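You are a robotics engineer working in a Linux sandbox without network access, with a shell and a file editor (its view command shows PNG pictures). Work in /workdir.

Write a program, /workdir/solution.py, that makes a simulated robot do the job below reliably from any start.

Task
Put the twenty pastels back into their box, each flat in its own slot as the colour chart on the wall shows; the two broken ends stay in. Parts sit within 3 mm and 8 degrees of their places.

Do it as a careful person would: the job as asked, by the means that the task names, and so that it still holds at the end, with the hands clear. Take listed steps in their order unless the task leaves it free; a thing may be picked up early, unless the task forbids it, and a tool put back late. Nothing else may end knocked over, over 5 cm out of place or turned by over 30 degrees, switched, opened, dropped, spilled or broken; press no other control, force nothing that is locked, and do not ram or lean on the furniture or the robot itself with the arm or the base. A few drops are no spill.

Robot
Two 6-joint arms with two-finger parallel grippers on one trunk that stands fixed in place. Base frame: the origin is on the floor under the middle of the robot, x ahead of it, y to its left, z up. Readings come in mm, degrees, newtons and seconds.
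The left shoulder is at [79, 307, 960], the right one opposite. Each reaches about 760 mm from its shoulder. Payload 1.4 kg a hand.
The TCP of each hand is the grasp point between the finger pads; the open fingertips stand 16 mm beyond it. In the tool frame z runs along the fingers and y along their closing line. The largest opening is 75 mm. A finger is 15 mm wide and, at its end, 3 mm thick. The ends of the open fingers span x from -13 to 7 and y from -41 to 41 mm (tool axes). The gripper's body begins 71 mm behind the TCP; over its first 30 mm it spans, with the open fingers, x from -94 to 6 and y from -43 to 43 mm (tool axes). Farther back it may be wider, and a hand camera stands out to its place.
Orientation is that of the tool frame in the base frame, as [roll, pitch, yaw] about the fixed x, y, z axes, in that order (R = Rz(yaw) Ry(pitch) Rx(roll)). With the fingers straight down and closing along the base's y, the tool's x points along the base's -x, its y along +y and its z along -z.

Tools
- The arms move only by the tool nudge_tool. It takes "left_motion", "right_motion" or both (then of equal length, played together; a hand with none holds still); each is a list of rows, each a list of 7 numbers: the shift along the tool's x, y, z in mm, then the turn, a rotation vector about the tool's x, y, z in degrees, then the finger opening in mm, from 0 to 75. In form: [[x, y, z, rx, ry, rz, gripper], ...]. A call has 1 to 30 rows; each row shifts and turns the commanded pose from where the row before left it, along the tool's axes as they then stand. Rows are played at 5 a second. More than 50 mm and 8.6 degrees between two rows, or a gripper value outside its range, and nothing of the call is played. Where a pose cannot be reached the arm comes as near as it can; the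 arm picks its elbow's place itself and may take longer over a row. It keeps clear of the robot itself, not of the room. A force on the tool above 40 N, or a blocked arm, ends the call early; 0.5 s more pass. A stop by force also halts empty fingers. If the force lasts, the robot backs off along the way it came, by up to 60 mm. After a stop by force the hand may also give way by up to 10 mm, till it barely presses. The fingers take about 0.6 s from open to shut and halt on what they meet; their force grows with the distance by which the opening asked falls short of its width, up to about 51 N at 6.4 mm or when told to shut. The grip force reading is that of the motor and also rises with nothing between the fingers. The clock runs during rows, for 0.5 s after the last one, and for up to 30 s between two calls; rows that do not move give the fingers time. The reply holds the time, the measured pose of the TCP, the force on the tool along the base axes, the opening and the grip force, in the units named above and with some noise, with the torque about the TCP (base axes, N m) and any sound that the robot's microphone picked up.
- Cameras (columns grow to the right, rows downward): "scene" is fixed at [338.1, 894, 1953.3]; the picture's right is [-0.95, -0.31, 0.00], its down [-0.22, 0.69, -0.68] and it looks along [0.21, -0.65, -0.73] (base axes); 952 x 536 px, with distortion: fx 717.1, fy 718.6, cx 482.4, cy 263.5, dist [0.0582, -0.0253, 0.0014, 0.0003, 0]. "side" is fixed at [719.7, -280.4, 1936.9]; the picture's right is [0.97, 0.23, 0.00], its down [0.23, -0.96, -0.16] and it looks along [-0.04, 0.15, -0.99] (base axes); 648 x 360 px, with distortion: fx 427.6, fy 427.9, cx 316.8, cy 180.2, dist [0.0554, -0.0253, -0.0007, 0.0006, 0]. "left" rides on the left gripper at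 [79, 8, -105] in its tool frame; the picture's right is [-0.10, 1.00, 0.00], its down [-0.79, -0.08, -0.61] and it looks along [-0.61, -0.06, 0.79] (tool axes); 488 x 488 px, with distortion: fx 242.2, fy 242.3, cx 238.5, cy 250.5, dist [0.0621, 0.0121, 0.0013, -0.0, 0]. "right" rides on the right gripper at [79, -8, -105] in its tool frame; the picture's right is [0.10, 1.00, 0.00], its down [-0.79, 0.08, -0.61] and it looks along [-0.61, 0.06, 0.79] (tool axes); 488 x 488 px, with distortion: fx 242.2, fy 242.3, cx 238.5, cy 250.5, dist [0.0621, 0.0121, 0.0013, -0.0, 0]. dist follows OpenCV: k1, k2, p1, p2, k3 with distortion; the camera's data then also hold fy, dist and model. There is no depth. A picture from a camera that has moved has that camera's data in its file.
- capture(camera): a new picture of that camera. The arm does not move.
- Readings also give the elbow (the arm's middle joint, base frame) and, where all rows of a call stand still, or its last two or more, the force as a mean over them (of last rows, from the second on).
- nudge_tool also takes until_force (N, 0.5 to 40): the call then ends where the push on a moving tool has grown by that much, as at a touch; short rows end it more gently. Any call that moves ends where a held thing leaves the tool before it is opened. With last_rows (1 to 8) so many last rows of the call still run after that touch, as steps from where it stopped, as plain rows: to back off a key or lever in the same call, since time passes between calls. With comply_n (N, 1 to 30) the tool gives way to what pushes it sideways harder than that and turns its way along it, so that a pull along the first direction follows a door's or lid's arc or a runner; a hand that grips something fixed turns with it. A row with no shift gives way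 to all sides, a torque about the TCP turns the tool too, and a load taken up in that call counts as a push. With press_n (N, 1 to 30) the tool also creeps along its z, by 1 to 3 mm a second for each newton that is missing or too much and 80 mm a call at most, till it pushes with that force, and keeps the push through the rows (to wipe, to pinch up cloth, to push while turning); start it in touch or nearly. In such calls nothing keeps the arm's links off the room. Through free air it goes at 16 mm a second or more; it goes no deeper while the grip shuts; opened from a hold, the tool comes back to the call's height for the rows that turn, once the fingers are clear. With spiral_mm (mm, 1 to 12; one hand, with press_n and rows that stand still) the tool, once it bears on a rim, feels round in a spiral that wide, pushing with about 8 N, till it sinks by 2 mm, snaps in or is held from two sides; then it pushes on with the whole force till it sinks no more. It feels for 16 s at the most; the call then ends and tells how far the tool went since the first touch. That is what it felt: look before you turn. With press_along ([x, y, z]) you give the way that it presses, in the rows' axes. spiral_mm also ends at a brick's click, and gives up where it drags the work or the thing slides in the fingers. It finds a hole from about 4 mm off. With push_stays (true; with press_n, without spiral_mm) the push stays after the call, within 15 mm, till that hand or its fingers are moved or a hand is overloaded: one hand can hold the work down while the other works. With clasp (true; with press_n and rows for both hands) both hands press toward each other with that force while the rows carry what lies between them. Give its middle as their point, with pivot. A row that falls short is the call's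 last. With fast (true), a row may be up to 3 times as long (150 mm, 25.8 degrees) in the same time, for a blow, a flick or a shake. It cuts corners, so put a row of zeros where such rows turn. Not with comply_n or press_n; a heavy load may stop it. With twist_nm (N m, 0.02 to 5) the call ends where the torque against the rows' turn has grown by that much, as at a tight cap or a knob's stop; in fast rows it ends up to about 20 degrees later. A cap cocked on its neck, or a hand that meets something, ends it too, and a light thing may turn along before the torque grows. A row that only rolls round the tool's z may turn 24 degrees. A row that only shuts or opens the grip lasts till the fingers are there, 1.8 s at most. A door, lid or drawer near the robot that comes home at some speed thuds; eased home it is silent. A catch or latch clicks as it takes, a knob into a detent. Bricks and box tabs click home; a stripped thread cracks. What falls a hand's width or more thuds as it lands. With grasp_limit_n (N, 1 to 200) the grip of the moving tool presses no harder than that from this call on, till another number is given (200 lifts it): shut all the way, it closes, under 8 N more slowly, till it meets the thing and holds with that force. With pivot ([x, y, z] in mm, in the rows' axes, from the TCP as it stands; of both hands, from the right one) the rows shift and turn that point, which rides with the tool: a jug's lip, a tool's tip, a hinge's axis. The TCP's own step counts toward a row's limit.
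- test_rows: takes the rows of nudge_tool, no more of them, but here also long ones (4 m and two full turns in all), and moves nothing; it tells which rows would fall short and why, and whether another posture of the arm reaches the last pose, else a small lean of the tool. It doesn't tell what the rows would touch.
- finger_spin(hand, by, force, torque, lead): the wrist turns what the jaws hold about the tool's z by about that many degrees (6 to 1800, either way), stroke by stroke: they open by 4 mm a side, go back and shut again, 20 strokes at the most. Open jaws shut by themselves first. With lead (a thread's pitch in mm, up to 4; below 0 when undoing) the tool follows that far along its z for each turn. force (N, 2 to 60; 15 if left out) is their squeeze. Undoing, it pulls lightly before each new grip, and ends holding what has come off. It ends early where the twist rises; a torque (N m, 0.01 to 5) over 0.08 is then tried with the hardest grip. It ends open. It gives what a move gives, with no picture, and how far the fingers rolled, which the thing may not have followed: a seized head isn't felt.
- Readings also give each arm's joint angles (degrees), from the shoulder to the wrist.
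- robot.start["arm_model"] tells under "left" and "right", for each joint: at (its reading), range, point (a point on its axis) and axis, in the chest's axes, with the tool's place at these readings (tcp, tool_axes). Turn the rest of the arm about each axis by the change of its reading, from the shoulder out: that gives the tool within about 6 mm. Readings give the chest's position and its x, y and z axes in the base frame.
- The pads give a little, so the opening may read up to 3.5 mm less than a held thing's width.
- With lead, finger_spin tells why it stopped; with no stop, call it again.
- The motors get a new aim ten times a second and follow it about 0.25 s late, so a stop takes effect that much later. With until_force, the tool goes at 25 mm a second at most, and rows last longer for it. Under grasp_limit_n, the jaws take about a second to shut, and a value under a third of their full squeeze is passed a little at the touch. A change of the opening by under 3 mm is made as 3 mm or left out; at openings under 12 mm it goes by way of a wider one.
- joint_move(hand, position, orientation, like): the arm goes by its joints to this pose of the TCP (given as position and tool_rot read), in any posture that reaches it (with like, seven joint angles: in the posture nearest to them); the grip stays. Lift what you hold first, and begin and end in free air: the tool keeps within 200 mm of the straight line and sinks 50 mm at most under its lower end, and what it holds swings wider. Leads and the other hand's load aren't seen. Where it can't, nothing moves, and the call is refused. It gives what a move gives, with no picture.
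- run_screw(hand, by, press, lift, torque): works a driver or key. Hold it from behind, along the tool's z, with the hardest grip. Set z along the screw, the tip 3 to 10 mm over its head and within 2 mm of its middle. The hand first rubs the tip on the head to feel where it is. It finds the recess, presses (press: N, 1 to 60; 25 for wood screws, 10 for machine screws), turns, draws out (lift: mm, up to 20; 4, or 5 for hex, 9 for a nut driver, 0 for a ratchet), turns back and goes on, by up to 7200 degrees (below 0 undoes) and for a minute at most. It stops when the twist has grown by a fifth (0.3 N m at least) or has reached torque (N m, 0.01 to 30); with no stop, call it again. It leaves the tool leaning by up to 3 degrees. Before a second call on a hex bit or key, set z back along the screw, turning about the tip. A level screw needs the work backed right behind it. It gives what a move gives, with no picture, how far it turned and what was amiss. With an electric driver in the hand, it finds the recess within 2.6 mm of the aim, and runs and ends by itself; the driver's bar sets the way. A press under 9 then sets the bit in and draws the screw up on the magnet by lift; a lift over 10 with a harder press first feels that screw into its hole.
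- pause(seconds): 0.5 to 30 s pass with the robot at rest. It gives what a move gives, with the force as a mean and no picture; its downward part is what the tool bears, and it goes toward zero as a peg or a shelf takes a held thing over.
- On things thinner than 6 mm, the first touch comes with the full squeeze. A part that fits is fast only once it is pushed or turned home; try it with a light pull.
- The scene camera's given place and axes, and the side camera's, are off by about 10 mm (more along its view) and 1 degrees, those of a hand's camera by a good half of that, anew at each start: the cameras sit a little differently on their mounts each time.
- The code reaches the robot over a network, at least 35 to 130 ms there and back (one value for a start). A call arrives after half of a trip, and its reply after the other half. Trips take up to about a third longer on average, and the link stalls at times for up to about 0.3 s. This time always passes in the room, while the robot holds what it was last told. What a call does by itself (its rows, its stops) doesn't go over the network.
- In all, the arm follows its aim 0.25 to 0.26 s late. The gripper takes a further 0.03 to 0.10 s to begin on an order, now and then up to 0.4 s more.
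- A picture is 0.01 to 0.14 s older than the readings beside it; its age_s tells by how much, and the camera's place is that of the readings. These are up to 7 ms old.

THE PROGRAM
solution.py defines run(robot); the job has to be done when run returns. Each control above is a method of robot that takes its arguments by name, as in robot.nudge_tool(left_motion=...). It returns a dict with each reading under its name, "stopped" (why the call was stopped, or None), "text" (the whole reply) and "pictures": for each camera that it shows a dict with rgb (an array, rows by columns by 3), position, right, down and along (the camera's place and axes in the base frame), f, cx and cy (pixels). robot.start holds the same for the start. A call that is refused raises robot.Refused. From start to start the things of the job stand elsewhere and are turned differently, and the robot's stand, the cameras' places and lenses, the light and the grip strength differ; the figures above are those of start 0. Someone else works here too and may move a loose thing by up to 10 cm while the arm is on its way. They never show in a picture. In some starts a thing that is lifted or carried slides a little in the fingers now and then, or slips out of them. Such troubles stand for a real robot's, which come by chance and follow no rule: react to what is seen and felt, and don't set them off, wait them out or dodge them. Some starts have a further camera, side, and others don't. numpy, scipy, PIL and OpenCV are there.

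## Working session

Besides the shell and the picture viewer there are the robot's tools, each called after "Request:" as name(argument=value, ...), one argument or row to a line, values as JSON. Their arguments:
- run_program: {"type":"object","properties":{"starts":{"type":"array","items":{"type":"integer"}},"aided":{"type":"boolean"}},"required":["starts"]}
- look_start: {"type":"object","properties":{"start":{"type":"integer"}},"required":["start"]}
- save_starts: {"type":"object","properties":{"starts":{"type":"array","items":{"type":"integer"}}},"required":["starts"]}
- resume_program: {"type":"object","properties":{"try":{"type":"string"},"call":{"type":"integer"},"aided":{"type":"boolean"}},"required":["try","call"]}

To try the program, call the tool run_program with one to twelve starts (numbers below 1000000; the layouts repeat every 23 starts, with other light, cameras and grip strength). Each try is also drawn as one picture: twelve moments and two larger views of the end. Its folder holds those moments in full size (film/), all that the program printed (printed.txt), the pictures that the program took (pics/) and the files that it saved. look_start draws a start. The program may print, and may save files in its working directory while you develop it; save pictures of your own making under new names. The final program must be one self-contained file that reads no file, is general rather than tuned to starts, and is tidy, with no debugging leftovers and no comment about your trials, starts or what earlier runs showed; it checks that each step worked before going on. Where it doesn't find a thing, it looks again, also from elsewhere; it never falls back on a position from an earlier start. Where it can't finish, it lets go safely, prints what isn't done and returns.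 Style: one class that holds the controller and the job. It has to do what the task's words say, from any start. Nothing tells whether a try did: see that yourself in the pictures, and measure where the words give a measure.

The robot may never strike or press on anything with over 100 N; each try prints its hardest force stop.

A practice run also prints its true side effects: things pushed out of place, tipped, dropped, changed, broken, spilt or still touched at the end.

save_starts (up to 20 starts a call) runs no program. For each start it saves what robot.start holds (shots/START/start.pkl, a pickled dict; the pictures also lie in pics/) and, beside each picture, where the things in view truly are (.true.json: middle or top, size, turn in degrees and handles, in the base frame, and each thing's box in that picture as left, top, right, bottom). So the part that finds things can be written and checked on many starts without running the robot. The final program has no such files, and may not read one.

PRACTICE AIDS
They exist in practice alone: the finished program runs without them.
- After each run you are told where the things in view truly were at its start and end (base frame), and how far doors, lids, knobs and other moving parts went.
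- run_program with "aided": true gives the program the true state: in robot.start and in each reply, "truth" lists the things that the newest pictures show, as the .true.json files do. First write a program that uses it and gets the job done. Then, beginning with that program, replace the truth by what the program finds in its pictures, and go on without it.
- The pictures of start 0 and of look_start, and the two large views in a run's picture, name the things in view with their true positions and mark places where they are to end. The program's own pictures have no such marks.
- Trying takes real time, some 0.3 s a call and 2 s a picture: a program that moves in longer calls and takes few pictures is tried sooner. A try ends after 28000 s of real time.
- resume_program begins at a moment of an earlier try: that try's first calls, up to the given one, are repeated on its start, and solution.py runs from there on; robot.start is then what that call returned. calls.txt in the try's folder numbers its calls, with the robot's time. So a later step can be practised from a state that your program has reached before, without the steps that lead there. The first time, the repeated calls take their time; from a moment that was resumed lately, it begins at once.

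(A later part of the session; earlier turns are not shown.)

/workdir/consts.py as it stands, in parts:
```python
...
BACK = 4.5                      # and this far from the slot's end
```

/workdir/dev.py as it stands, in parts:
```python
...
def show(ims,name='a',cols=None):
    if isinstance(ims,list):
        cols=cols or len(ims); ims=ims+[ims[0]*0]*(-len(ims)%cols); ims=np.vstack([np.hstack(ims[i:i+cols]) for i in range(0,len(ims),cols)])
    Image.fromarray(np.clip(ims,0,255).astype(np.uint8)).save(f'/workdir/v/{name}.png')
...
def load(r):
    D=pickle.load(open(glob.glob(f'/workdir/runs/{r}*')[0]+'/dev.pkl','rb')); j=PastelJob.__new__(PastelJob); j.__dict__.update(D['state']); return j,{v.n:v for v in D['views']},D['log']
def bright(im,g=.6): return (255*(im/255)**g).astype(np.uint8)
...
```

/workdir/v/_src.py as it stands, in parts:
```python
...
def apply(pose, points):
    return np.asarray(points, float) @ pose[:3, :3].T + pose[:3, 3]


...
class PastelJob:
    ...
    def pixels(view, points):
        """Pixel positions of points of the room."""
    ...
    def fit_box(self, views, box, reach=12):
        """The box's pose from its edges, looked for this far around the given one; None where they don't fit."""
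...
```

```bash
cd /workdir && grep -v "settle" runs/017_start114/printed.txt | grep -v "^\.\.\." | cut -c1-200 | head -120
```

```text
[164 294s] grip 9.10 32.10
[165 296s] INSERT sky blue left 0 8
[169 302s] box [-0.39 -0.41] -0.11 0.98 drift [4.49 -4.79] 2.37
[170 305s]    dip off [0.03 -1.03 -3.97] mid 21.18 rot [-0.10 -0.33 -0.30] w 9.10 32.60
[171 306s]    press3 off [-3.40 2.00 -9.59] mid 15.32 rot [0.44 0.36 -0.21] w 9.10 32.20
[177 316s] box [-3.18 2.14] 0.96 0.77 drift [1.23 -2.78] 3.33
[178 318s]    shove from -0.72 14.08 1.10
[182 326s] PAT sky blue 14.55 2.50
[187 336s] grip 12.40 0.10
[189 339s] MISHAP the fingers have missed the dark grey pastel
[199 353s] grip 9.30 8.30
[200 355s] INSERT dark grey left 0 8
[204 362s] box [-0.52 0.40] 0.03 0.91 drift [0.68 -2.41] 3.36
[205 364s]    dip off [0.39 -0.17 -5.11] mid 19.82 rot [0.40 -0.12 -0.11] w 9.30 8.10
[206 366s]    press3 off [-2.34 3.15 -10.38] mid 14.33 rot [0.89 0.26 -0.18] w 9.30 8.90
[212 375s] box [-2.56 1.90] -0.20 0.90 drift [-1.99 -0.67] 3.16
[213 378s]    shove from 0.01 14.60 2.53
[217 385s] PAT dark grey 14.34 2.50
[222 395s] grip 10.80 0.10
[224 399s] MISHAP the fingers have missed the umber pastel
[232 410s] grip 9.60 9.40
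[233 412s] INSERT umber left 0 8
[238 422s] box [-1.12 0.89] 0.27 0.88 drift [-3.15 0.16] 3.42
[239 425s]    dip off [-0.60 1.51 -2.79] mid 22.16 rot [0.35 -0.12 -0.05] w 9.60 9.00
[240 426s]    press3 off [-0.59 2.00 -4.82] mid 20.08 rot [0.46 -0.10 -0.07] w 9.60 9.50
[241 428s]    press6 off [-1.60 2.61 -10.72] mid 14.14 rot [0.56 0.07 -0.10] w 9.70 9.40
[247 437s] box [-0.12 0.70] -0.53 0.91 drift [-3.32 0.85] 2.90
[248 440s]    shove from 1.90 14.18 3.16
[252 448s] PAT umber 17.01 2.50
[256 452s] box [0.08 2.47] -0.88 0.89 drift [-3.37 3.32] 2.01
[257 454s]    shove from -0.27 13.61 2.69
[261 462s] PAT umber 16.92 4
[265 467s] box [-0.34 3.74] -1.18 0.89 drift [-3.84 7.04] 0.83
[266 469s]    shove from -0.22 14.33 4.63
[270 477s] PAT umber 16.80 6
[270 477s] MISHAP the umber pastel does not lie flat in its slot
[270 477s] FERRY umber left 180 0 0 [363.43 64.88 780.70] [448.00 396.00]
[275 486s] grip 6.80 0.20
[277 489s] MISHAP the fingers have missed the umber pastel
[295 515s] FERRY umber left 180 14 0 [470.38 17.19 780.70] [448.00 396.00]
[306 540s] grip 9.00 0.10
[308 542s] MISHAP the fingers have missed the umber pastel
[326 567s] FERRY umber right 180 0 0 [468.75 6.99 780.70] [464.00 -260.00]
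[337 593s] grip 13.20 0.00
[339 596s] MISHAP the fingers have missed the umber pastel
[433 732s] MISHAP the umber pastel is nowhere to be seen
call limit
```

```bash
cd /workdir && cat t55.py dev.py
```

```text
from dev import *
j,V,L=load(sys.argv[1]); a0,a1=int(sys.argv[2]),int(sys.argv[3])
for n,name,k,r in L:
    if not a0<=n<=a1: continue
    ex=[(a,b) for a,b in r.items() if not any(a.endswith(x) for x in('_position','tool_rot','wrist_force','_torque','gripper_width','gripper_force','joint angles','_elbow','time_s','chest position','chest axes','truth','z of','mean force','taken')) and b is not None]
    h='left' if 'left_motion' in k or k.get('hand')=='left' or k.get('camera')=='left' else 'right'
    print(n,name,h,len(k.get(h+'_motion',[])),k.get(h+'_motion',[[0]])[-1][-1],k.get('grasp_limit_n',''),r.get(h+'_position'),r.get(h+'_gripper_width'),r.get(h+'_gripper_force'),r.get(h+'_wrist_force'),ex or '')
import pickle,sys,time,glob,os
from PIL import Image
def source():
    parts=sorted(glob.glob('/workdir/p[0-9]*_*.py')); s=open(parts[0]).read()
    s=s.replace("\n\n\ndef turn(vector)","\n"+open('/workdir/consts.py').read()+"\n\ndef turn(vector)",1)
    return s+''.join(open(p).read() for p in parts[1:])
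open('/workdir/v/_src.py','w').write(source()); exec(compile(source(),'/workdir/v/_src.py','exec'))
np.set_printoptions(suppress=True,linewidth=220,formatter={'float':lambda x:f'{x:6.2f}'})
def oldlog(path):
    L=pickle.load(open(path+'/log.pkl','rb')); j=PastelJob.__new__(PastelJob); j.robot=Record(start=L[0][2]); j.arms=[j.make_arm(h) for h in HANDS]
    import kin
    V=[]; last=L[0][2]; C=None; A={h:kin.Arm(last,h) for h in HANDS}
    for n,k,r in L:
        if 'left_position' in r: last=r; C=k.get('C')
        for a in j.arms:
            if n=='capture' and a.hand in r['pictures']:
                q=j.refine_joints(a,j.read_joints(a,last),j.picture_pose(r['pictures'][a.hand])@inverse(a.mount)); qc=np.degrees(A[a.hand].ik(C[a.hand],np.radians(q))[0]); sl=np.tanh((q-qc)/.3)
                V.append(Record(arm=a,q=q,qc=qc,slack=sl,rgb=r['pictures'][a.hand]['rgb'],pose=j.camera_pose(a,q),truth=r.get('truth'),width=last[a.hand+'_gripper_width']))
    for a in j.arms:
        j.find_fingers(a,[v for v in V if v.arm is a and v.width>70][:12])
    for v in V: v.clear=j.clear_mask(v.arm,v.width); v.pose=j.camera_pose(v.arm,v.q,v.slack)
    return j,V
def show(ims,name='a',cols=None):
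    if isinstance(ims,list):
        cols=cols or len(ims); ims=ims+[ims[0]*0]*(-len(ims)%cols); ims=np.vstack([np.hstack(ims[i:i+cols]) for i in range(0,len(ims),cols)])
    Image.fromarray(np.clip(ims,0,255).astype(np.uint8)).save(f'/workdir/v/{name}.png')
RUNS=[f'runs/007_start{s}' for s in range(101,109)]+['runs/006_start0','runs/006_start35']
def truth_of(V):
    T={}
    for v in V:
        for t in v.truth or []: T[t['name'].replace(' pastel','')]=t
    return T
def calibrated(r):
    if not os.path.exists(r+'/cal.pkl'):
        j,V=oldlog(r); W=j.calibrate([v for v in V if v.width>70][:24]); pickle.dump((j.arms,W,j.dbg),open(r+'/cal.pkl','wb'))
    j=PastelJob.__new__(PastelJob); j.arms,W,j.dbg=pickle.load(open(r+'/cal.pkl','rb')); return j,W
def prep(j,W):
    for a in j.arms:
        a.wood=np.array([.39,.56]); U=[v for v in W if v.arm is a]
        a.wood=np.median([j.wood_tone(v)[:2] for v in U],0)
        for v in U: v.tones=None
def similarity(A,B):
    M,_=cv2.estimateAffinePartial2D(np.float32(A),np.float32(B),method=cv2.LMEDS); return M
def outline(im,j,v,pose,L,z=1,col=(255,255,255),off=(0,0)):
    c=(j.pixels(v,apply(pose,j.corners(L)))+.5-off)*z-.5; cv2.polylines(im,[np.round(cv2.convexHull(c.astype(np.float32))*16).astype(np.int32)],True,col,1,cv2.LINE_AA,4); return tuple(c.max(0).astype(int))
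def mkp(j): j.pastels=[Record(name=n,colour=np.array(c),length=L,slot=np.array([x,y],float),slot_length=sl,home=False,pose=None) for n,c,L,x,y,sl in CHART]
def load(r):
    D=pickle.load(open(glob.glob(f'/workdir/runs/{r}*')[0]+'/dev.pkl','rb')); j=PastelJob.__new__(PastelJob); j.__dict__.update(D['state']); return j,{v.n:v for v in D['views']},D['log']
def bright(im,g=.6): return (255*(im/255)**g).astype(np.uint8)
def trace(j,L):
    C={}; Q={}; out=[]
    for n,name,k,r in L:
        if name=='joint_move': C[k['hand']]=frame(Rotation.from_euler('xyz',k['orientation'],degrees=True).as_matrix(),k['position'])
        for a in j.arms:
            rows=k.get(a.hand+'_motion')
            if rows:
                A=[j.ideal_joints(a,C[a.hand])]
                for row in rows: C[a.hand]=C[a.hand]@twist(row[:6]); A.append(j.ideal_joints(a,C[a.hand]))
                out.append(Record(n=n,arm=a,aims=np.array(A),q0=Q[a.hand],q=j.ideal_joints(a,j.read_pose(a,r)),r=r))
            if a.hand+'_position' in r and name!='capture': Q[a.hand]=j.ideal_joints(a,j.read_pose(a,r))
    return out
```

```bash
cd /workdir && cat p1_arm.py p3_pastel.py p4_box.py
```

```text
    # ------------------------------------------------------------------ kinematics

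    def make_arm(self, hand):
        start = self.robot.start
        model = start['arm_model'][hand]
        axes, origin = np.array(start['chest axes']).T, np.array(start['chest position'])
        axis = np.array(model['axis'])[JOINTS] @ axes.T
        arm = Record(hand=hand, side=1 if hand == 'left' else -1, at=np.array(model['at'])[JOINTS],
                     limits=np.array(model['range'], float)[JOINTS],
                     point=np.array(model['point'])[JOINTS] @ axes.T + origin,
                     axis=axis / np.linalg.norm(axis, axis=1)[:, None],
                     tool=frame(Rotation.from_matrix(axes @ np.array(model['tool_axes']).T).as_matrix(),
                                axes @ np.array(model['tcp']) + origin),
                     errors=ERROR_MEAN, opening=75.0)
        picture = start['pictures'][hand]
        arm.mount = inverse(self.read_pose(arm, start)) @ self.picture_pose(picture)
        arm.eye = frame(position=(0, 0, -TIP)) @ arm.mount
        arm.focal = np.array([picture['f'], picture.get('fy', picture['f'])])
        arm.centre = np.array([picture['cx'], picture['cy']])
        arm.size = picture['rgb'].shape[:2]
        arm.dist = np.array(picture.get('dist', np.zeros(5)), float)
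        arm.q = arm.aim = self.read_joints(arm, start)
        arm.slack, arm.lag, arm.wood, arm.held = np.zeros(6), LAG, WOOD, None
        tool, points, axes = self.chain(arm, np.array([0, 0, 90, 90, 90, 0]))
        wrist = np.r_[points[5, :2], points[4, 2]]
        arm.wrist = apply(inverse(tool), wrist)
        arm.links = np.diff([*points[:4], wrist], axis=0)[:, [0, 2]]
        arm.signs = np.sign([axes[0, 2], 1, 1, 1, axes[4, 0], axes[5, 2]])
        return arm

    @staticmethod
    def read_pose(arm, reply):
        return frame(Rotation.from_euler('xyz', reply[arm.hand + '_tool_rot'], degrees=True).as_matrix(),
                     reply[arm.hand + '_position'])

    @staticmethod
    def picture_pose(picture):
        axes = np.array([picture[name] for name in ('right', 'down', 'along')]).T
        return frame(Rotation.from_matrix(axes).as_matrix(), picture['position'])

    def read_joints(self, arm, reply):
        return self.refine_joints(arm, np.array(reply[arm.hand + '_joint angles'])[JOINTS], self.read_pose(arm, reply))

    def refine_joints(self, arm, coarse, pose):
        """Joint angles made to agree with a pose reading, which has finer steps."""
        end, points, axes = self.chain(arm, coarse)
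        slope = self.jacobian(end, points, axes)
        return coarse + np.linalg.solve(slope.T @ slope + 0.05 * np.eye(6), slope.T @ self.gap(end, pose))

    @staticmethod
    def chain(arm, q):
        """The tool's pose as the motors read it, with a point on each joint's axis and that axis."""
        rotation, shift, points, axes = np.eye(3), np.zeros(3), [], []
        for point, axis, angle in zip(arm.point, arm.axis, np.radians(q - arm.at)):
            points.append(rotation @ point + shift)
            axes.append(rotation @ axis)
            rotation = rotation @ turn(axis * angle)
            shift = points[-1] - rotation @ point
        return frame(rotation, shift) @ arm.tool, np.array(points), np.array(axes)

    @staticmethod
    def jacobian(end, points, axes):
        return np.radians(np.vstack([np.cross(axes, end[:3, 3] - points).T, 200 * axes.T]))

    @staticmethod
    def gap(pose, goal):
        return np.r_[goal[:3, 3] - pose[:3, 3], 200 * turn_of(goal[:3, :3] @ pose[:3, :3].T)]

    def tip_pose(self, arm, q, slack=np.zeros(6), errors=None):
        """Where the point between the fingertips truly is: the readings corrected for offsets, sag and backlash."""
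        base, offsets, sag, backlash, _ = np.split(arm.errors if errors is None else errors, [6, 11, 14, 20])
        shoulder, elbow, wrist = np.sin(np.radians(np.cumsum(q[1:4])))
        load = np.array([0.55 * shoulder + 0.35 * elbow + 0.1 * wrist, 0.75 * elbow + 0.25 * wrist, wrist])
        true = q + np.r_[0, offsets] + np.r_[0, sag * load, 0, 0] + backlash * slack
        foot = frame(position=arm.point[0])
        return foot @ twist(base) @ inverse(foot) @ self.chain(arm, true)[0] @ frame(position=(0, 0, TIP))

    def camera_pose(self, arm, q, slack=np.zeros(6), errors=None):
        errors = arm.errors if errors is None else errors
        return self.tip_pose(arm, q, slack, errors) @ twist(errors[20:]) @ arm.eye

    @staticmethod
    def ideal_joints(arm, tool):
        """Joint angles for a pose of the TCP, elbow up, or those that stretch the arm toward it."""
        x, y, z = apply(tool, arm.wrist) - arm.point[0]
        bearing = np.arctan2(y, x)
        pitch, roll, spin = Rotation.from_matrix(turn((0, 0, -bearing)) @ tool[:3, :3] @ DOWN).as_euler('YXZ')
        shoulder, upper, fore, hand = arm.links
        reach = np.array([np.hypot(x, y), z]) - shoulder - hand[1] * np.array([np.sin(pitch), np.cos(pitch)])
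        a, b, c = np.linalg.norm([upper, fore, reach], axis=1)
        bend = np.arccos(np.clip((c * c - a * a - b * b) / (2 * a * b), -1, 1))
        first = np.arctan2(*reach) - np.arctan2(b * np.sin(bend), a + b * np.cos(bend))
        second = bend - np.arctan2(*fore)
        return np.degrees([bearing, first, second, pitch - first - second, roll, spin]) * arm.signs + (0, 0, 90, 90, 90, 0)

    def nearest_joints(self, arm, tip, slack=np.zeros(6)):
        tool = tip @ frame(position=(0, 0, -TIP))
        for _ in range(3):
            q = self.ideal_joints(arm, tool)
            tool = self.chain(arm, q)[0] @ inverse(self.tip_pose(arm, q, slack)) @ tip
        return self.ideal_joints(arm, tool)

    def ease(self, arm, tip):
        """How many degrees the joints have to spare at this pose of the fingertips; below zero it is out of reach."""
        q = self.nearest_joints(arm, tip)
        return min(*(q - arm.limits[:, 0] - 3), *(arm.limits[:, 1] - 3 - q), (q[2] - STRAIGHT_ELBOW) / 2)

    # ------------------------------------------------------------------ seeing the pastels

    @staticmethod
    def log_tones(view):
        """Per pixel: log(red / green), log(green / blue) and log brightness."""
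        level = np.log(cv2.GaussianBlur(view.rgb.astype(np.float32), (0, 0), 0.7) + 6)
        return np.dstack([level[..., 0] - level[..., 1], level[..., 1] - level[..., 2], level.mean(2)])

    def wood_tone(self, view):
        tones = self.log_tones(view)
        wood = (view.clear > 0) & (np.abs(tones[..., :2] - view.arm.wood) < (0.2, 0.35)).all(2)
        return np.median(tones[wood], 0) if wood.sum() > 2000 else np.r_[view.arm.wood, 4.6]

    def tones(self, view):
        """The picture's tones, relative to the wood's in this camera."""
        if view.tones is None:
            view.tones = np.float32(self.log_tones(view) - np.r_[view.arm.wood, self.wood_tone(view)[2]])
        return view.tones

    @staticmethod
    def corners(length, worn=False):
        """The corners of a pastel; a worn one tapers toward its +x."""
        squares = [(x, y, z) for x in (-length / 2, length / 2 - 16 * worn) for y in (-5, 5) for z in (-5, 5)]
        rings = [(length / 2 - x, radius * np.cos(angle), radius * np.sin(angle))
                 for x, radius in ((8, 4.9), (3, 3.7), (0, 1.3)) for angle in np.arange(8) * np.pi / 4]
        return np.array(squares + rings * worn)

    def blobs(self, view, pastels, plane, half):
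        """For each of these pastels, the rough poses of the patches of its hue and size on a square of that plane."""
        tones, clear, grid = self.plan_view(view, self.tones(view), plane, (half, half), 1)
        way = grid - view.pose[:3, 3]
        clear &= np.hypot(way[..., 0], way[..., 1]) < -1.7 * way[..., 2]
        for pastel in pastels:
            off = np.linalg.norm((tones[..., :2] - pastel.colour[:2]) @ HUE_SCALE, axis=2)
            alike = (clear & (off < 0.45 * np.linalg.norm(pastel.colour[:2] @ HUE_SCALE))
                     & (np.abs(tones[..., 2] - pastel.colour[2] + 0.25) < 0.85))
            _, parts, sizes, _ = cv2.connectedComponentsWithStats(
                cv2.morphologyEx(np.uint8(alike), cv2.MORPH_OPEN, np.ones((4, 4))))
            for label in np.nonzero((sizes[:, 4] > 5 * pastel.length) & (sizes[:, 4] < 32 * pastel.length))[0]:
                part = parts == label
                points = grid[part][:, :2]
                spread, axes = np.linalg.eigh(np.cov(points.T))
                width, length = np.sqrt(12 * spread)
                if width < 28 and -14 < length - pastel.length < 20 and self.unlike(pastel, np.median(tones[part], 0)) < 6:
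                    yield pastel, flat(*points.mean(0), np.degrees(np.arctan2(axes[1, 1], axes[0, 1])), plane[2, 3])

    @staticmethod
    def unlike(pastel, colour, length=None):
        """How far a colour and a length are from this pastel's, counted in their usual scatter."""
        off = (colour - pastel.colour) / ((0.03, 0.04, 0.25) + (0.08, 0.08, 0) * np.abs(pastel.colour))
        return np.linalg.norm(np.r_[off, 0 if length is None else (length - pastel.length) / 2.5])

    def top_colour(self, view, pose, length):
        points = [(x, y, SIDE / 2) for x in np.linspace(-1, 1, 15) * (length / 2 - 7) for y in (-1.5, 0, 1.5)]
        column, row = np.clip(np.round(self.pixels(view, apply(pose, points))), 0, len(view.clear) - 1).astype(int).T
        seen = view.clear[row, column] > 0
        return np.median(self.tones(view)[row[seen], column[seen]], 0) if seen.sum() > 10 else None

    def outline_depth(self, view, pose, shape, where):
        """How many pixels these image points lie within the outline of a shape at this pose."""
        corners = self.pixels(view, apply(pose, shape))
        hull = corners[cv2.convexHull(corners.astype(np.float32), returnPoints=False)[:, 0]]
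        sides = np.roll(hull, -1, 0) - hull
        normals = sides[:, ::-1] * (-1, 1) / (np.linalg.norm(sides, axis=1)[:, None] + 1e-9)
        return (where @ normals.T - (hull * normals).sum(1)).min(1)

    def fit_pastel(self, view, pose, length, colour, spread, length_spread, worn=False):
        """Fit a pastel's outline to the pixels of its hue; spread says how freely its pose may change, axis by axis."""
        spread = np.r_[spread, length_spread]
        free = spread > 0
        change = np.zeros(7)
        for reach in (10, 5):
            start, shape = pose @ twist(change[:6]), self.corners(length + change[6], worn)
            corners = self.pixels(view, apply(start, shape))
            low, high = np.clip([corners.min(0) - reach, corners.max(0) + reach], 0, len(view.clear)).astype(int)
            where = np.stack(np.meshgrid(np.arange(low[0], high[0]), np.arange(low[1], high[1])), -1).reshape(-1, 2)
            where = where[view.clear[where[:, 1], where[:, 0]] > 0]
            depth = self.outline_depth(view, start, shape, where)
            where, depth = where[depth > -reach], depth[depth > -reach]
            if (depth > 0).sum() < 60 or (depth < -2).sum() < 60:
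                return None
            hue = self.tones(view)[where[:, 1], where[:, 0], :2] @ HUE_SCALE
            ground = np.median(hue[depth < -2], 0)
            step = colour[:2] @ HUE_SCALE - ground
            share = (hue - ground) @ step / (step @ step + 1e-6)
            stray = np.abs((hue - ground) @ (step[1], -step[0])) / (step @ step + 1e-6)
            share = np.clip(2.2 * share - 0.45, 0, 1) * (stray < 0.6)

            def misfit(x):
                change[free] = x
                inside = self.outline_depth(view, pose @ twist(change[:6]), self.corners(length + change[6], worn), where)
                return 0.5 + 0.5 * np.tanh(inside / (0.2 * reach)) - share, x / spread[free]

            error = misfit(fit(misfit, change[free], 1.0, 4, 0.02))[0]
        return Record(pose=pose @ twist(change[:6]), length=length + change[6], change=change,
                      misfit=(error ** 2).sum() / (depth > 0).sum(), shown=(depth > 0).sum() / cv2.contourArea(cv2.convexHull(np.float32(corners))))

    def sightings(self, view, pastels, ground):
        """Where things like these pastels lie in this view, on the table or, higher up, on the box."""
        found = []
        for pastel, pose in self.blobs(view, pastels, flat(*view.pose[:2, 3], 0, TABLE + ground + SIDE / 2), 300):
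            colour = self.top_colour(view, pose, pastel.length)
            on_box = self.box is not None and self.box_distance(self.box, pose[:3, 3]) < 0
            if colour is None or on_box != (ground > 0) or any(apart(seen.pose, pose) < 8 for seen in found):
                continue
            seen = self.fit_pastel(view, pose, pastel.length, colour, (5, 5, 0, 0, 0, 8), 10)
            if seen and seen.misfit < (0.4 if on_box else 0.2):
                seen.colour = self.top_colour(view, seen.pose, seen.length)
                way = view.pose[:3, 3] - seen.pose[:3, 3]
                seen.weight = (way[2] / np.linalg.norm(way)) ** 4 * seen.shown ** 2
                if seen.colour is not None and seen.shown > 0.8:
                    found.append(seen)
        return found

    def identify(self, views, ground=0.0):
        """Find the loose pastels in the views and note their poses; one that isn't seen keeps the pose it has."""
        pastels = [pastel for pastel in self.pastels if not pastel.home]
        groups = []
        for seen in sorted((s for view in views for s in self.sightings(view, pastels, ground)), key=lambda s: -s.weight):
            group = next((g for g in groups if apart(g[0].pose, seen.pose) < 11), None)
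            if group:
                group.append(seen)
            else:
                groups.append([seen])
        costs = np.full((len(pastels), len(groups) + len(pastels)), 5.0)
        for k, group in enumerate(groups):
            colour, length = np.median([s.colour for s in group[:5]], 0), np.median([s.length for s in group[:5]])
            unlike = np.array([self.unlike(pastel, colour, length) - 1.5 * self.lies_at(pastel, group[0].pose)
                               for pastel in self.pastels])
            costs[:, k] = (3 * unlike - 2 * unlike.min() + 1 / len(group))[[pastel.index for pastel in pastels]]
        for i, k in zip(*linear_sum_assignment(costs)):
            if k < len(groups):
                pastels[i].pose = groups[k][0].pose

    def lies_at(self, pastel, pose):
        known = self.box @ flat(*pastel.slot, 90, 0) if pastel.home else pastel.pose
        return known is not None and apart(known, pose) < 9 and abs(known[:2, 0] @ pose[:2, 0]) > 0.97

    def find_near(self, view, pastel):
        """The pastel's pose as seen from close by around where it was; None if it isn't there."""
        poses = [pose for _, pose in self.blobs(view, [pastel], flat(*pastel.pose[:2, 3], 0, pastel.pose[2, 3]), 70)]
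        for pose in sorted(poses, key=lambda pose: apart(pose, pastel.pose)) + [pastel.pose]:
            colour = self.top_colour(view, pose, pastel.length)
            seen = colour is not None and self.fit_pastel(view, pose, pastel.length, colour, (5, 5, 0, 0, 0, 8), 3)
            if (not seen or seen.misfit > 0.2 or self.unlike(pastel, colour, seen.length) > 4
                    or any(self.lies_at(other, seen.pose) for other in self.pastels if other is not pastel)):
                continue
            if pastel.worn:
                fits = [self.fit_pastel(view, seen.pose @ flat(0, 0, yaw, 0) @ flat(2, 0, 0, 0), pastel.size - 1, colour,
                                        (5, 5, 0, 0, 0, 8), 0.3, True) for yaw in (0, 180)]
                seen = min(filter(None, fits), key=lambda found: found.misfit, default=seen)
            return seen.pose @ flat(0, 0, 180 * (seen.pose[:2, 0] @ pastel.pose[:2, 0] < 0), 0)
        return None

    # ------------------------------------------------------------------ seeing the box and the table

    def table_map(self, views, height):
        """Tones of all views laid on one level plane, as a weighted mean, with each cell's place."""
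        total, weights = 0, 1e-6
        for view in views:
            tones, clear, grid = self.plan_view(view, self.tones(view), flat(560, 0, 0, height), (400, 660), 4)
            way = view.pose[:3, 3] - grid
            weight = clear * (way[..., 2] / np.linalg.norm(way, axis=2)) ** 6
            total, weights = total + np.clip(tones, -2, 2) * weight[..., None], weights + weight
        return total / weights[..., None], weights > 1e-3, grid

    def spot_box(self, views):
        """The rough pose of the box: the darkest oblong of its size that hasn't the wood's hue."""
        tones, seen, grid = self.table_map(views, TABLE + FOAM)
        dark = np.float32(seen * np.where((tones[..., 2] < -0.7) & (tones[..., 1] < -0.3) & (tones[..., 1] > -1.4), 1, -1))
        wood = np.float32(seen & (np.abs(tones[..., :2]) < (0.2, 0.3)).all(2))
        cells = np.stack(np.meshgrid(*[np.arange(-160, 161, 4)] * 2, indexing='ij'), -1)
        best = (-np.inf,)
        for yaw in range(-40, 41, 2):
            out = (np.abs(cells @ flat(0, 0, yaw)[:2, :2]) - BOX).max(2)
            score = (cv2.filter2D(dark, -1, np.float32(out < 0), borderType=cv2.BORDER_CONSTANT)
                     + cv2.filter2D(wood, -1, np.float32((out > 0) & (out < 24)), borderType=cv2.BORDER_CONSTANT))
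            best = max(best, (score.max(), yaw, score.argmax()))
        return flat(*grid.reshape(-1, 3)[best[2], :2], best[1])

    def box_edges(self, eye):
        """Points of the box's outline and of the empty slots' edges that show from this place, each with its way out."""
        points, normals = [], []

        def oblong(middle, half, height, counts):
            for axis in (0, 1):
                for normal in (np.eye(2)[axis], -np.eye(2)[axis]):
                    for part in np.linspace(-1, 1, 2 * counts[axis] + 1)[1::2]:
                        points.append(np.r_[middle + half * (normal + part * np.eye(2)[1 - axis]), height])
                        normals.append(np.r_[normal, 0])

        oblong(0, BOX, RIM, (14, 22))
        outline = len(points)
        for pastel in self.pastels:
            if not pastel.home:
                oblong(pastel.slot, np.array([SLOT_WIDTH, pastel.slot_length]) / 2, FOAM, (4, 1))
        points, normals = np.array(points), np.array(normals)
        outer = np.arange(len(points)) < outline
        facing = ((points - eye) * normals).sum(1)
        points[outer & (facing < 0), 2] = 0
        over_rim = points + (eye - points) * (RIM - FOAM) / (eye[2] - FOAM)
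        shows = outer | ((facing > 0.15 * eye[2]) & (np.abs(over_rim[:, :2]) < BOX - 4).all(1))
        return points[shows], normals[shows], outer[shows]

    def edge_profiles(self, view, box, offsets):
        """For each edge point in sight, how steeply the picture brightens outward at these offsets from it."""
        eye = apply(inverse(box), view.pose[:3, 3])
        points, normals, outer = self.box_edges(eye)
        along = np.cross((0, 0, 1), normals)
        where = self.pixels(view, apply(box, points[:, None, None] + offsets[:, None, None] * normals[:, None, None]
                                        + np.linspace(-3, 3, 5)[:, None] * along[:, None, None]))[..., ::-1].T
        clear = map_coordinates(view.clear, where, order=0).min(0).T > 0
        light = (view.rgb / np.float32(255)) ** GAMMA
        levels = np.where(outer[:, None], *[map_coordinates(image, where, order=1).mean(0).T
                                            for image in (light[..., 0], light.sum(2))])
        slope = gaussian_filter1d(levels, 2.0, order=1)
        contrast = slope / (gaussian_filter1d(levels, 4.0) + 0.003) * clear
        way = points - eye
        weight = np.minimum(1, 170 * eye[2] / (way ** 2).sum(1)) * clear[:, len(offsets) // 2]
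        lever = np.c_[normals[:, :2], np.radians(np.cross(points, normals)[:, 2])]
        keep = weight > 0.25
        return [part[keep] for part in (slope, contrast, weight, lever, outer, points, normals)]

    def fit_box(self, views, box, reach=12):
        """The box's pose from its edges, looked for this far around the given one; None where they don't fit."""
        step = 0.25
        offsets = np.arange(-reach - 10, reach + 10.1, step)
        _, contrast, weight, lever, outer = map(np.concatenate, list(zip(*[self.edge_profiles(v, box, offsets) for v in views]))[:5])
        if outer.sum() < 10:
            return None
        shifts = np.arange(-reach, reach + 0.1, 1.0)
        tries = np.stack(np.meshgrid(shifts, shifts, shifts[::2] / 3), -1).reshape(-1, 3)
        gain = maximum_filter1d(np.clip(contrast, 0, np.where(outer, 0.3, 0.1)[:, None]), 5) * weight[:, None]
        index = np.clip(np.round((tries @ lever.T - offsets[0]) / step), 0, len(offsets) - 1).astype(int)
        box = box @ flat(*tries[gain[np.arange(len(gain)), index].sum(1).argmax()], 0)
        for half in (2.5, 1.5, 1.5):
            offsets = np.arange(-half - 2, half + 2.1, step)
            slope, contrast, weight, lever, outer, points, normals = map(np.concatenate, zip(*[self.edge_profiles(v, box, offsets) for v in views]))
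            peak = 8 + slope[:, 8:-8].argmax(1)
            good = (peak > 8) & (peak < len(offsets) - 9) & (contrast[np.arange(len(peak)), peak] > np.where(outer, 0.1, 0.03))
            if good.sum() < 15:
                return None
            change = fit(lambda x: ((lever @ x - offsets[peak])[good] * weight[good], x / 5), np.zeros(3), 0.3, 4)
            box = box @ flat(*change, 0)
        agree = good & (np.abs(lever @ change - offsets[peak]) < 1)
        self.dbg = Record(points=points, normals=normals, outer=outer, good=good, off=offsets[peak] - lever @ change, weight=weight, agree=agree)
        return box if agree[outer].mean() > 0.4 and np.abs(lever[agree & outer, :2]).sum(0).min() >= 3 else None
```

```bash
cd /workdir && python3 t55.py 017_start114 160 270 | grep -v capture | cut -c1-190
```

```text
161 nudge_tool left 9 30.0  [419.0, 449.5, 778.6] 29.8 0.0 [0.1, 1.4, 2.7] 
162 nudge_tool left 4 30.0  [417.9, 450.7, 804.2] 29.8 0.1 [-1.1, -0.2, -3.4] 
163 nudge_tool left 9 30.0  [419.9, 449.2, 780.8] 29.8 0.1 [-0.4, 1.2, 2.8] 
164 nudge_tool left 7 7.6  [419.8, 449.5, 781.0] 9.1 32.1 [0.3, 0.2, -0.2] 
165 nudge_tool left 5 7.6  [415.4, 448.7, 816.8] 9.1 32.0 [-0.5, 0.1, -4.3] 
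166 nudge_tool left 15 7.6  [428.9, 50.2, 842.8] 9.1 31.9 [-6.6, 4.9, 0.2] 
167 joint_move left 0 0  [429.5, 47.5, 842.0] 9.1 32.4 [-7.2, 4.4, -0.4] 
168 nudge_tool left 9 7.6  [428.4, 51.0, 817.9] 9.1 32.3 [-1.7, 2.8, 2.7] 
170 nudge_tool left 9 7.6  [430.5, 48.6, 800.5] 9.1 32.6 [1.3, 0.0, 2.2] 
171 nudge_tool left 5 7.6  [426.8, 51.4, 794.5] 9.1 32.2 [-1.0, 0.7, 4.3] 
172 nudge_tool left 3 15.0  [427.5, 51.7, 795.1] 15.1 0.1 [0.4, -0.1, 1.0] 
173 nudge_tool left 4 15.0  [426.5, 54.6, 825.0] 15.1 0.0 [-0.6, 0.2, -3.2] 
174 nudge_tool left 13 0.0  [431.0, 13.9, 840.4] 1.0 0.1 [-10.1, 6.7, -1.4] 
175 joint_move left 0 0  [431.2, 13.6, 840.9] 1.0 0.1 [-6.6, 2.9, -0.2] 
176 nudge_tool left 9 0.0  [431.3, 12.2, 820.4] 1.0 0.1 [-2.3, 2.8, 2.8] 
178 nudge_tool left 9 0.0  [427.4, 13.4, 795.6] 1.0 0.0 [1.4, -1.0, 2.2] 
179 nudge_tool left 9 17.154522535687434  [426.7, 13.8, 795.0] 17.2 0.1 [0.8, 0.3, 0.0] 
180 nudge_tool left 3 17.154522535687434  [424.8, 16.9, 811.4] 17.2 0.1 [-0.1, 0.3, -3.0] 
181 nudge_tool left 9 37.154522535687434  [427.7, 15.2, 793.3] 37.3 0.1 [-2.9, 4.1, 5.3] 
182 nudge_tool left 5 37.154522535687434  [426.8, 18.7, 821.1] 37.2 0.1 [0.0, 1.2, -3.2] 
183 nudge_tool left 13 30.0  [434.7, 399.2, 810.0] 31.2 0.0 [0.4, -1.3, 1.8] 
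184 joint_move left 0 0  [439.1, 400.9, 808.2] 31.2 0.1 [0.3, -0.3, 1.4] 
186 nudge_tool left 9 30.0  [438.8, 401.0, 782.0] 31.2 0.1 [0.8, 0.2, 2.3] 
187 nudge_tool left 7 7.6  [439.0, 402.0, 782.5] 12.4 0.1 [-0.1, 0.0, 0.1] 
188 nudge_tool left 3 30.0  [438.9, 402.4, 782.5] 30.2 0.0 [-0.7, 0.3, -0.5] 
189 nudge_tool left 7 30.0  [436.3, 402.9, 836.4] 30.2 0.2 [-1.4, -1.7, -2.8] 
190 nudge_tool left 2 75.0  [438.4, 401.9, 883.4] 74.8 0.1 [-0.8, -0.4, -1.5] 
191 joint_move left 0 0  [438.8, 401.9, 883.6] 74.8 0.1 [4.2, 1.6, -0.9] 
193 nudge_tool left 3 30.0  [434.8, 404.1, 805.2] 53.8 0.0 [-0.4, -0.1, 1.7] 
194 joint_move left 0 0  [434.9, 404.0, 805.3] 41.8 0.1 [-3.3, 0.2, 0.6] 
196 nudge_tool left 9 30.0  [440.9, 401.7, 779.9] 29.8 0.1 [1.2, 0.9, 2.5] 
197 nudge_tool left 4 30.0  [439.0, 403.1, 802.7] 29.8 0.1 [-1.0, 0.4, -2.6] 
198 nudge_tool left 9 30.0  [440.2, 401.5, 781.8] 29.8 0.1 [-0.7, 0.8, 2.5] 
199 nudge_tool left 7 7.6  [440.2, 402.0, 782.4] 9.3 8.3 [-2.4, 0.9, 0.1] 
200 nudge_tool left 5 7.6  [437.5, 402.9, 815.9] 9.3 8.4 [0.7, -0.9, -3.0] 
201 nudge_tool left 16 7.6  [346.8, 42.2, 840.4] 9.3 8.5 [3.9, -4.5, -0.3] 
202 joint_move left 0 0  [347.1, 42.2, 840.4] 9.3 8.2 [3.0, -3.0, -1.7] 
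203 nudge_tool left 9 7.6  [348.6, 42.1, 821.3] 9.3 8.0 [0.2, 0.4, 2.6] 
205 nudge_tool left 9 7.6  [348.6, 41.4, 801.0] 9.3 8.1 [1.3, -0.5, 2.2] 
206 nudge_tool left 5 7.6  [345.3, 44.6, 795.4] 9.3 8.9 [-0.8, 1.1, 3.6] 
207 nudge_tool left 3 15.0  [345.6, 45.1, 795.0] 15.4 0.1 [0.3, 0.8, 0.3] 
208 nudge_tool left 5 15.0  [345.2, 48.3, 823.5] 15.4 0.1 [-0.6, -0.7, -4.5] 
209 nudge_tool left 12 0.0  [350.6, 6.3, 841.0] 0.0 42.8 [-5.9, 5.0, 1.1] 
210 joint_move left 0 0  [350.5, 6.5, 841.3] 0.0 42.7 [-5.7, 4.4, 0.7] 
211 nudge_tool left 9 0.0  [349.9, 4.1, 819.8] 0.0 41.8 [1.1, 0.4, 2.1] 
213 nudge_tool left 9 0.0  [347.2, 5.1, 797.1] 0.0 41.9 [1.3, 0.6, 2.0] 
214 nudge_tool left 9 18.204639123530207  [346.1, 6.5, 795.6] 19.6 0.1 [-2.8, 3.0, -0.9] 
215 nudge_tool left 3 18.204639123530207  [346.9, 8.7, 810.7] 19.6 0.1 [0.6, -0.4, -2.9] 
216 nudge_tool left 9 38.20463912353021  [346.3, 7.3, 793.2] 38.6 0.3 [1.8, 1.1, 6.2] 
217 nudge_tool left 5 38.20463912353021  [346.9, 10.0, 821.9] 38.6 0.1 [-0.4, 0.5, -3.5] 
218 nudge_tool left 16 30.0  [361.5, 369.2, 812.2] 29.6 0.0 [0.6, -1.2, 3.1] 
219 joint_move left 0 0  [365.3, 371.1, 808.7] 29.6 0.0 [-0.1, -0.7, 2.5] 
221 nudge_tool left 9 30.0  [363.8, 371.8, 779.2] 29.6 0.1 [0.8, 0.8, 3.2] 
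222 nudge_tool left 7 7.6  [364.1, 372.3, 779.5] 10.8 0.1 [-1.0, -1.0, 0.6] 
223 nudge_tool left 3 30.0  [363.9, 372.8, 779.6] 29.6 0.0 [0.3, -0.2, 0.1] 
224 nudge_tool left 8 30.0  [362.4, 373.6, 835.6] 29.6 0.2 [-0.1, -0.3, -3.5] 
225 nudge_tool left 7 75.0  [366.0, 370.5, 879.5] 75.0 0.0 [0.1, 0.6, -3.7] 
226 joint_move left 0 0  [365.0, 371.3, 880.9] 75.0 0.1 [-0.5, 0.7, -3.1] 
228 nudge_tool left 7 30.0  [358.3, 370.8, 807.4] 45.0 0.1 [-0.5, -0.6, 2.7] 
229 joint_move left 0 0  [362.1, 372.3, 807.0] 33.0 0.2 [-0.3, -0.7, 1.5] 
231 nudge_tool left 9 30.0  [364.0, 370.9, 778.9] 30.0 0.0 [-0.9, 0.7, 3.1] 
232 nudge_tool left 7 7.6  [364.1, 371.9, 779.1] 9.6 9.4 [0.2, 0.0, -0.3] 
233 nudge_tool left 6 7.6  [361.7, 372.2, 814.2] 9.6 9.3 [0.0, -1.0, -3.5] 
234 nudge_tool left 30 7.6  [368.0, 64.2, 842.9] 9.6 8.9 [-4.9, 3.8, -0.6] 
235 nudge_tool left 1 7.6  [363.5, 50.0, 840.7] 9.6 9.5 [-5.2, 4.6, 0.5] 
236 joint_move left 0 0  [364.4, 47.9, 840.5] 9.6 9.4 [-5.0, 5.8, -0.6] 
237 nudge_tool left 9 7.6  [363.8, 46.1, 821.2] 9.6 9.5 [-0.8, 0.2, 1.6] 
239 nudge_tool left 9 7.6  [362.6, 48.4, 801.6] 9.6 9.0 [0.3, 0.5, 3.3] 
240 nudge_tool left 5 7.6  [362.2, 49.2, 799.5] 9.6 9.5 [0.0, -0.2, 3.6] 
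241 nudge_tool left 5 7.6  [361.1, 49.6, 793.5] 9.7 9.4 [0.9, -0.1, 5.3] 
242 nudge_tool left 3 15.0  [361.6, 49.8, 793.2] 14.7 0.2 [-0.6, 1.5, 1.0] 
243 nudge_tool left 5 15.0  [361.0, 52.6, 823.8] 14.6 0.0 [0.4, 0.1, -3.6] 
244 nudge_tool left 12 0.0  [365.3, 12.8, 840.5] 0.0 0.2 [-6.7, 5.6, -0.5] 
245 joint_move left 0 0  [365.0, 12.5, 841.0] 0.0 0.0 [-6.0, 5.6, -0.2] 
246 nudge_tool left 9 0.0  [366.3, 8.7, 821.2] 0.0 0.2 [0.6, 0.7, 1.9] 
248 nudge_tool left 9 0.0  [366.5, 10.6, 797.7] 0.0 0.1 [0.5, 0.8, 2.4] 
249 nudge_tool left 9 17.362433585144828  [366.2, 10.8, 797.5] 17.2 0.1 [-1.4, 1.7, 0.3] 
250 nudge_tool left 3 17.362433585144828  [365.7, 14.5, 810.9] 17.2 0.0 [-0.7, -0.2, -3.8] 
251 nudge_tool left 9 37.36243358514483  [362.8, 14.0, 795.8] 37.2 0.5 [2.4, 0.3, 9.1] 
252 nudge_tool left 4 37.36243358514483  [363.5, 17.4, 821.2] 37.2 0.0 [-0.3, -0.6, -3.0] 
253 nudge_tool left 1 0.0  [364.2, 14.6, 829.3] 28.1 0.1 [-1.6, 3.1, -1.6] 
254 joint_move left 0 0  [362.4, 15.0, 830.9] 16.1 0.0 [-0.7, 0.9, -1.4] 
255 nudge_tool left 9 0.0  [364.8, 10.8, 820.5] 0.0 28.9 [1.5, 0.8, 2.3] 
257 nudge_tool left 9 0.0  [364.0, 14.4, 797.2] 0.0 29.4 [0.3, -0.3, 1.6] 
258 nudge_tool left 9 19.227298926821106  [364.2, 14.7, 797.1] 18.9 0.1 [1.4, -1.4, 1.4] 
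259 nudge_tool left 3 19.227298926821106  [363.6, 17.1, 811.7] 18.9 0.0 [-0.1, 0.1, -2.6] 
260 nudge_tool left 9 39.227298926821106  [362.2, 15.2, 795.7] 39.0 0.6 [0.4, 0.8, 6.2] 
261 nudge_tool left 4 39.227298926821106  [363.3, 17.6, 822.9] 38.9 0.0 [-1.2, 0.5, -3.1] 
262 nudge_tool left 1 0.0  [361.4, 18.0, 830.8] 14.8 0.0 [-1.4, 1.9, -2.2] 
263 joint_move left 0 0  [361.4, 17.8, 830.9] 0.0 0.1 [-2.4, 2.5, -1.1] 
264 nudge_tool left 9 0.0  [364.7, 15.5, 820.1] 0.0 0.2 [-0.8, 1.1, 2.3] 
266 nudge_tool left 9 0.0  [363.3, 18.4, 799.1] 0.0 0.0 [0.3, 0.2, 2.5] 
267 nudge_tool left 9 24.65283571750612  [363.5, 18.4, 799.4] 24.4 0.0 [-1.4, 1.8, 0.3] 
268 nudge_tool left 3 24.65283571750612  [363.0, 21.5, 813.2] 24.4 0.0 [-0.2, -1.4, -2.6] 
269 nudge_tool left 9 44.65283571750612  [361.0, 21.5, 795.5] 44.4 0.1 [0.6, 0.9, 7.3] 
270 nudge_tool left 4 44.65283571750612  [360.3, 25.9, 820.2] 44.4 0.0 [-0.5, 1.0, -3.7] 
```

View /workdir/runs/017_start114/film.png

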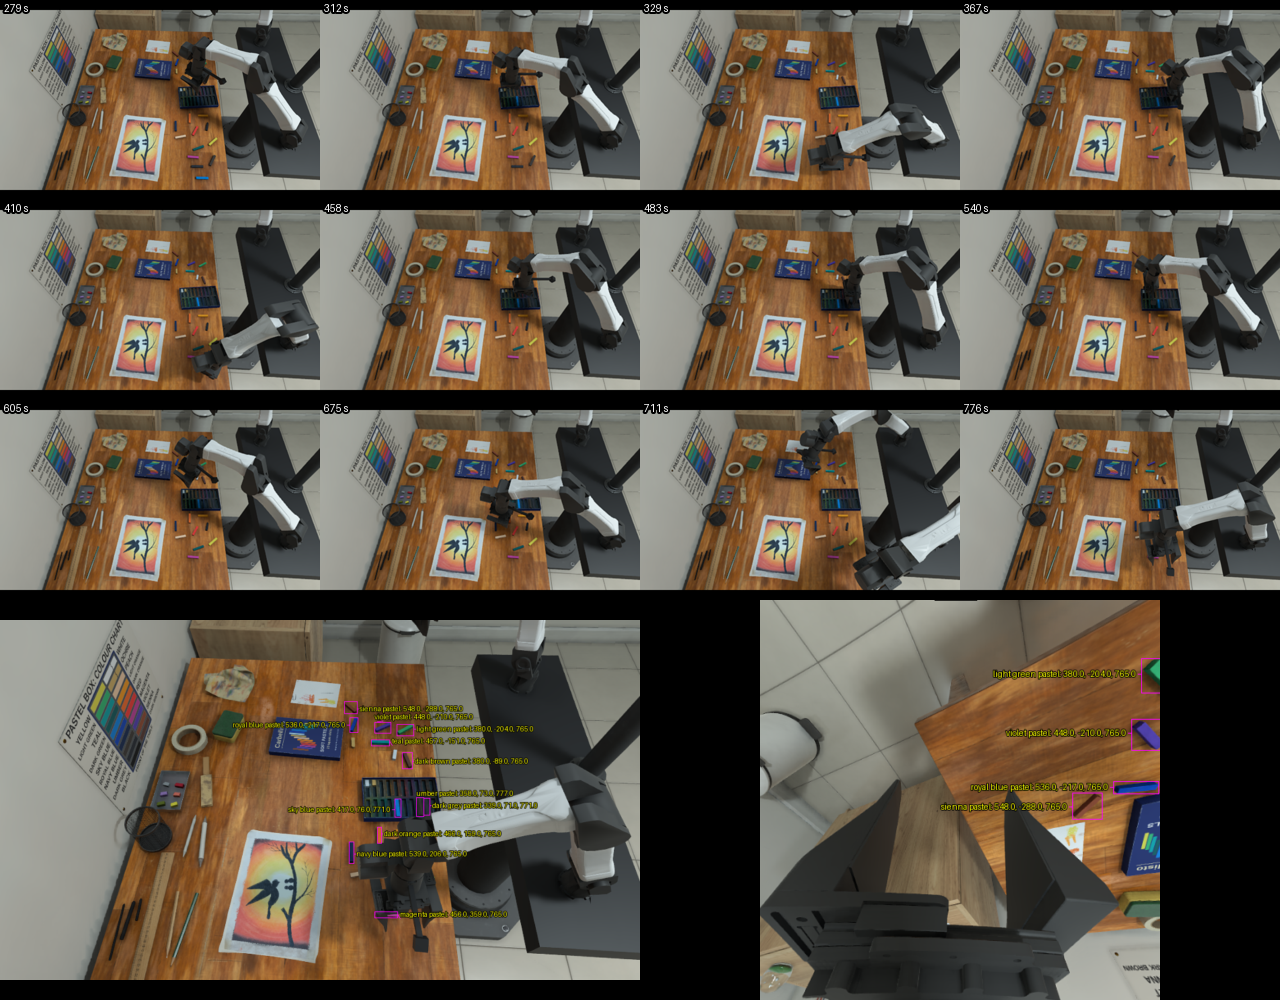

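```bash
cd /workdir
cat > t60.py <<'E'
from dev import *
ims=[]
for run in sys.argv[1:]:
    j,V,L=load(run)
    txt=open(glob.glob(f'runs/{run}*')[0]+'/printed.txt').read().splitlines()
    ns=[int(l[1:].split()[0]) for l in txt if 'box is not where' in l or 'box is nowhere' in l]
    print(run,ns)
    for n in ns[:3]:
        v=V[max(k for k in V if k<=n)]
        for p,h in zip(j.pastels,v.homes): p.home=h
        b=j.fit_box([v],v.box,6); d=j.dbg
        print(v.n,b is not None,sum(v.homes),d.outer.sum(),d.agree[d.outer].mean(),(~d.outer).sum(),d.agree[~d.outer].mean())
        im=cv2.resize(bright(v.rgb),None,fx=1.3,fy=1.3)
        for p,a,g in zip(j.pixels(v,apply(v.box,d.points)),d.agree,d.good): cv2.circle(im,tuple(np.int32(p*1.3)),1,(0,255,0) if a else (255,255,0) if g else (255,0,0),-1)
        ims.append(im)
show(ims[:6],cols=3)
E
python3 t60.py 015_start112 015_start117
```

```text
015_start112 [501, 547, 573]
501 False 6 19 0.6842105263157895 32 0.78125
547 False 7 31 0.1935483870967742 47 0.5531914893617021
573 False 7 26 0.7692307692307693 27 1.0
015_start117 [188, 352, 442, 566, 701]
188 False 0 42 0.30952380952380953 69 0.5942028985507246
352 False 4 31 0.7096774193548387 52 0.7884615384615384
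442 False 5 19 0.8947368421052632 28 0.7142857142857143
```

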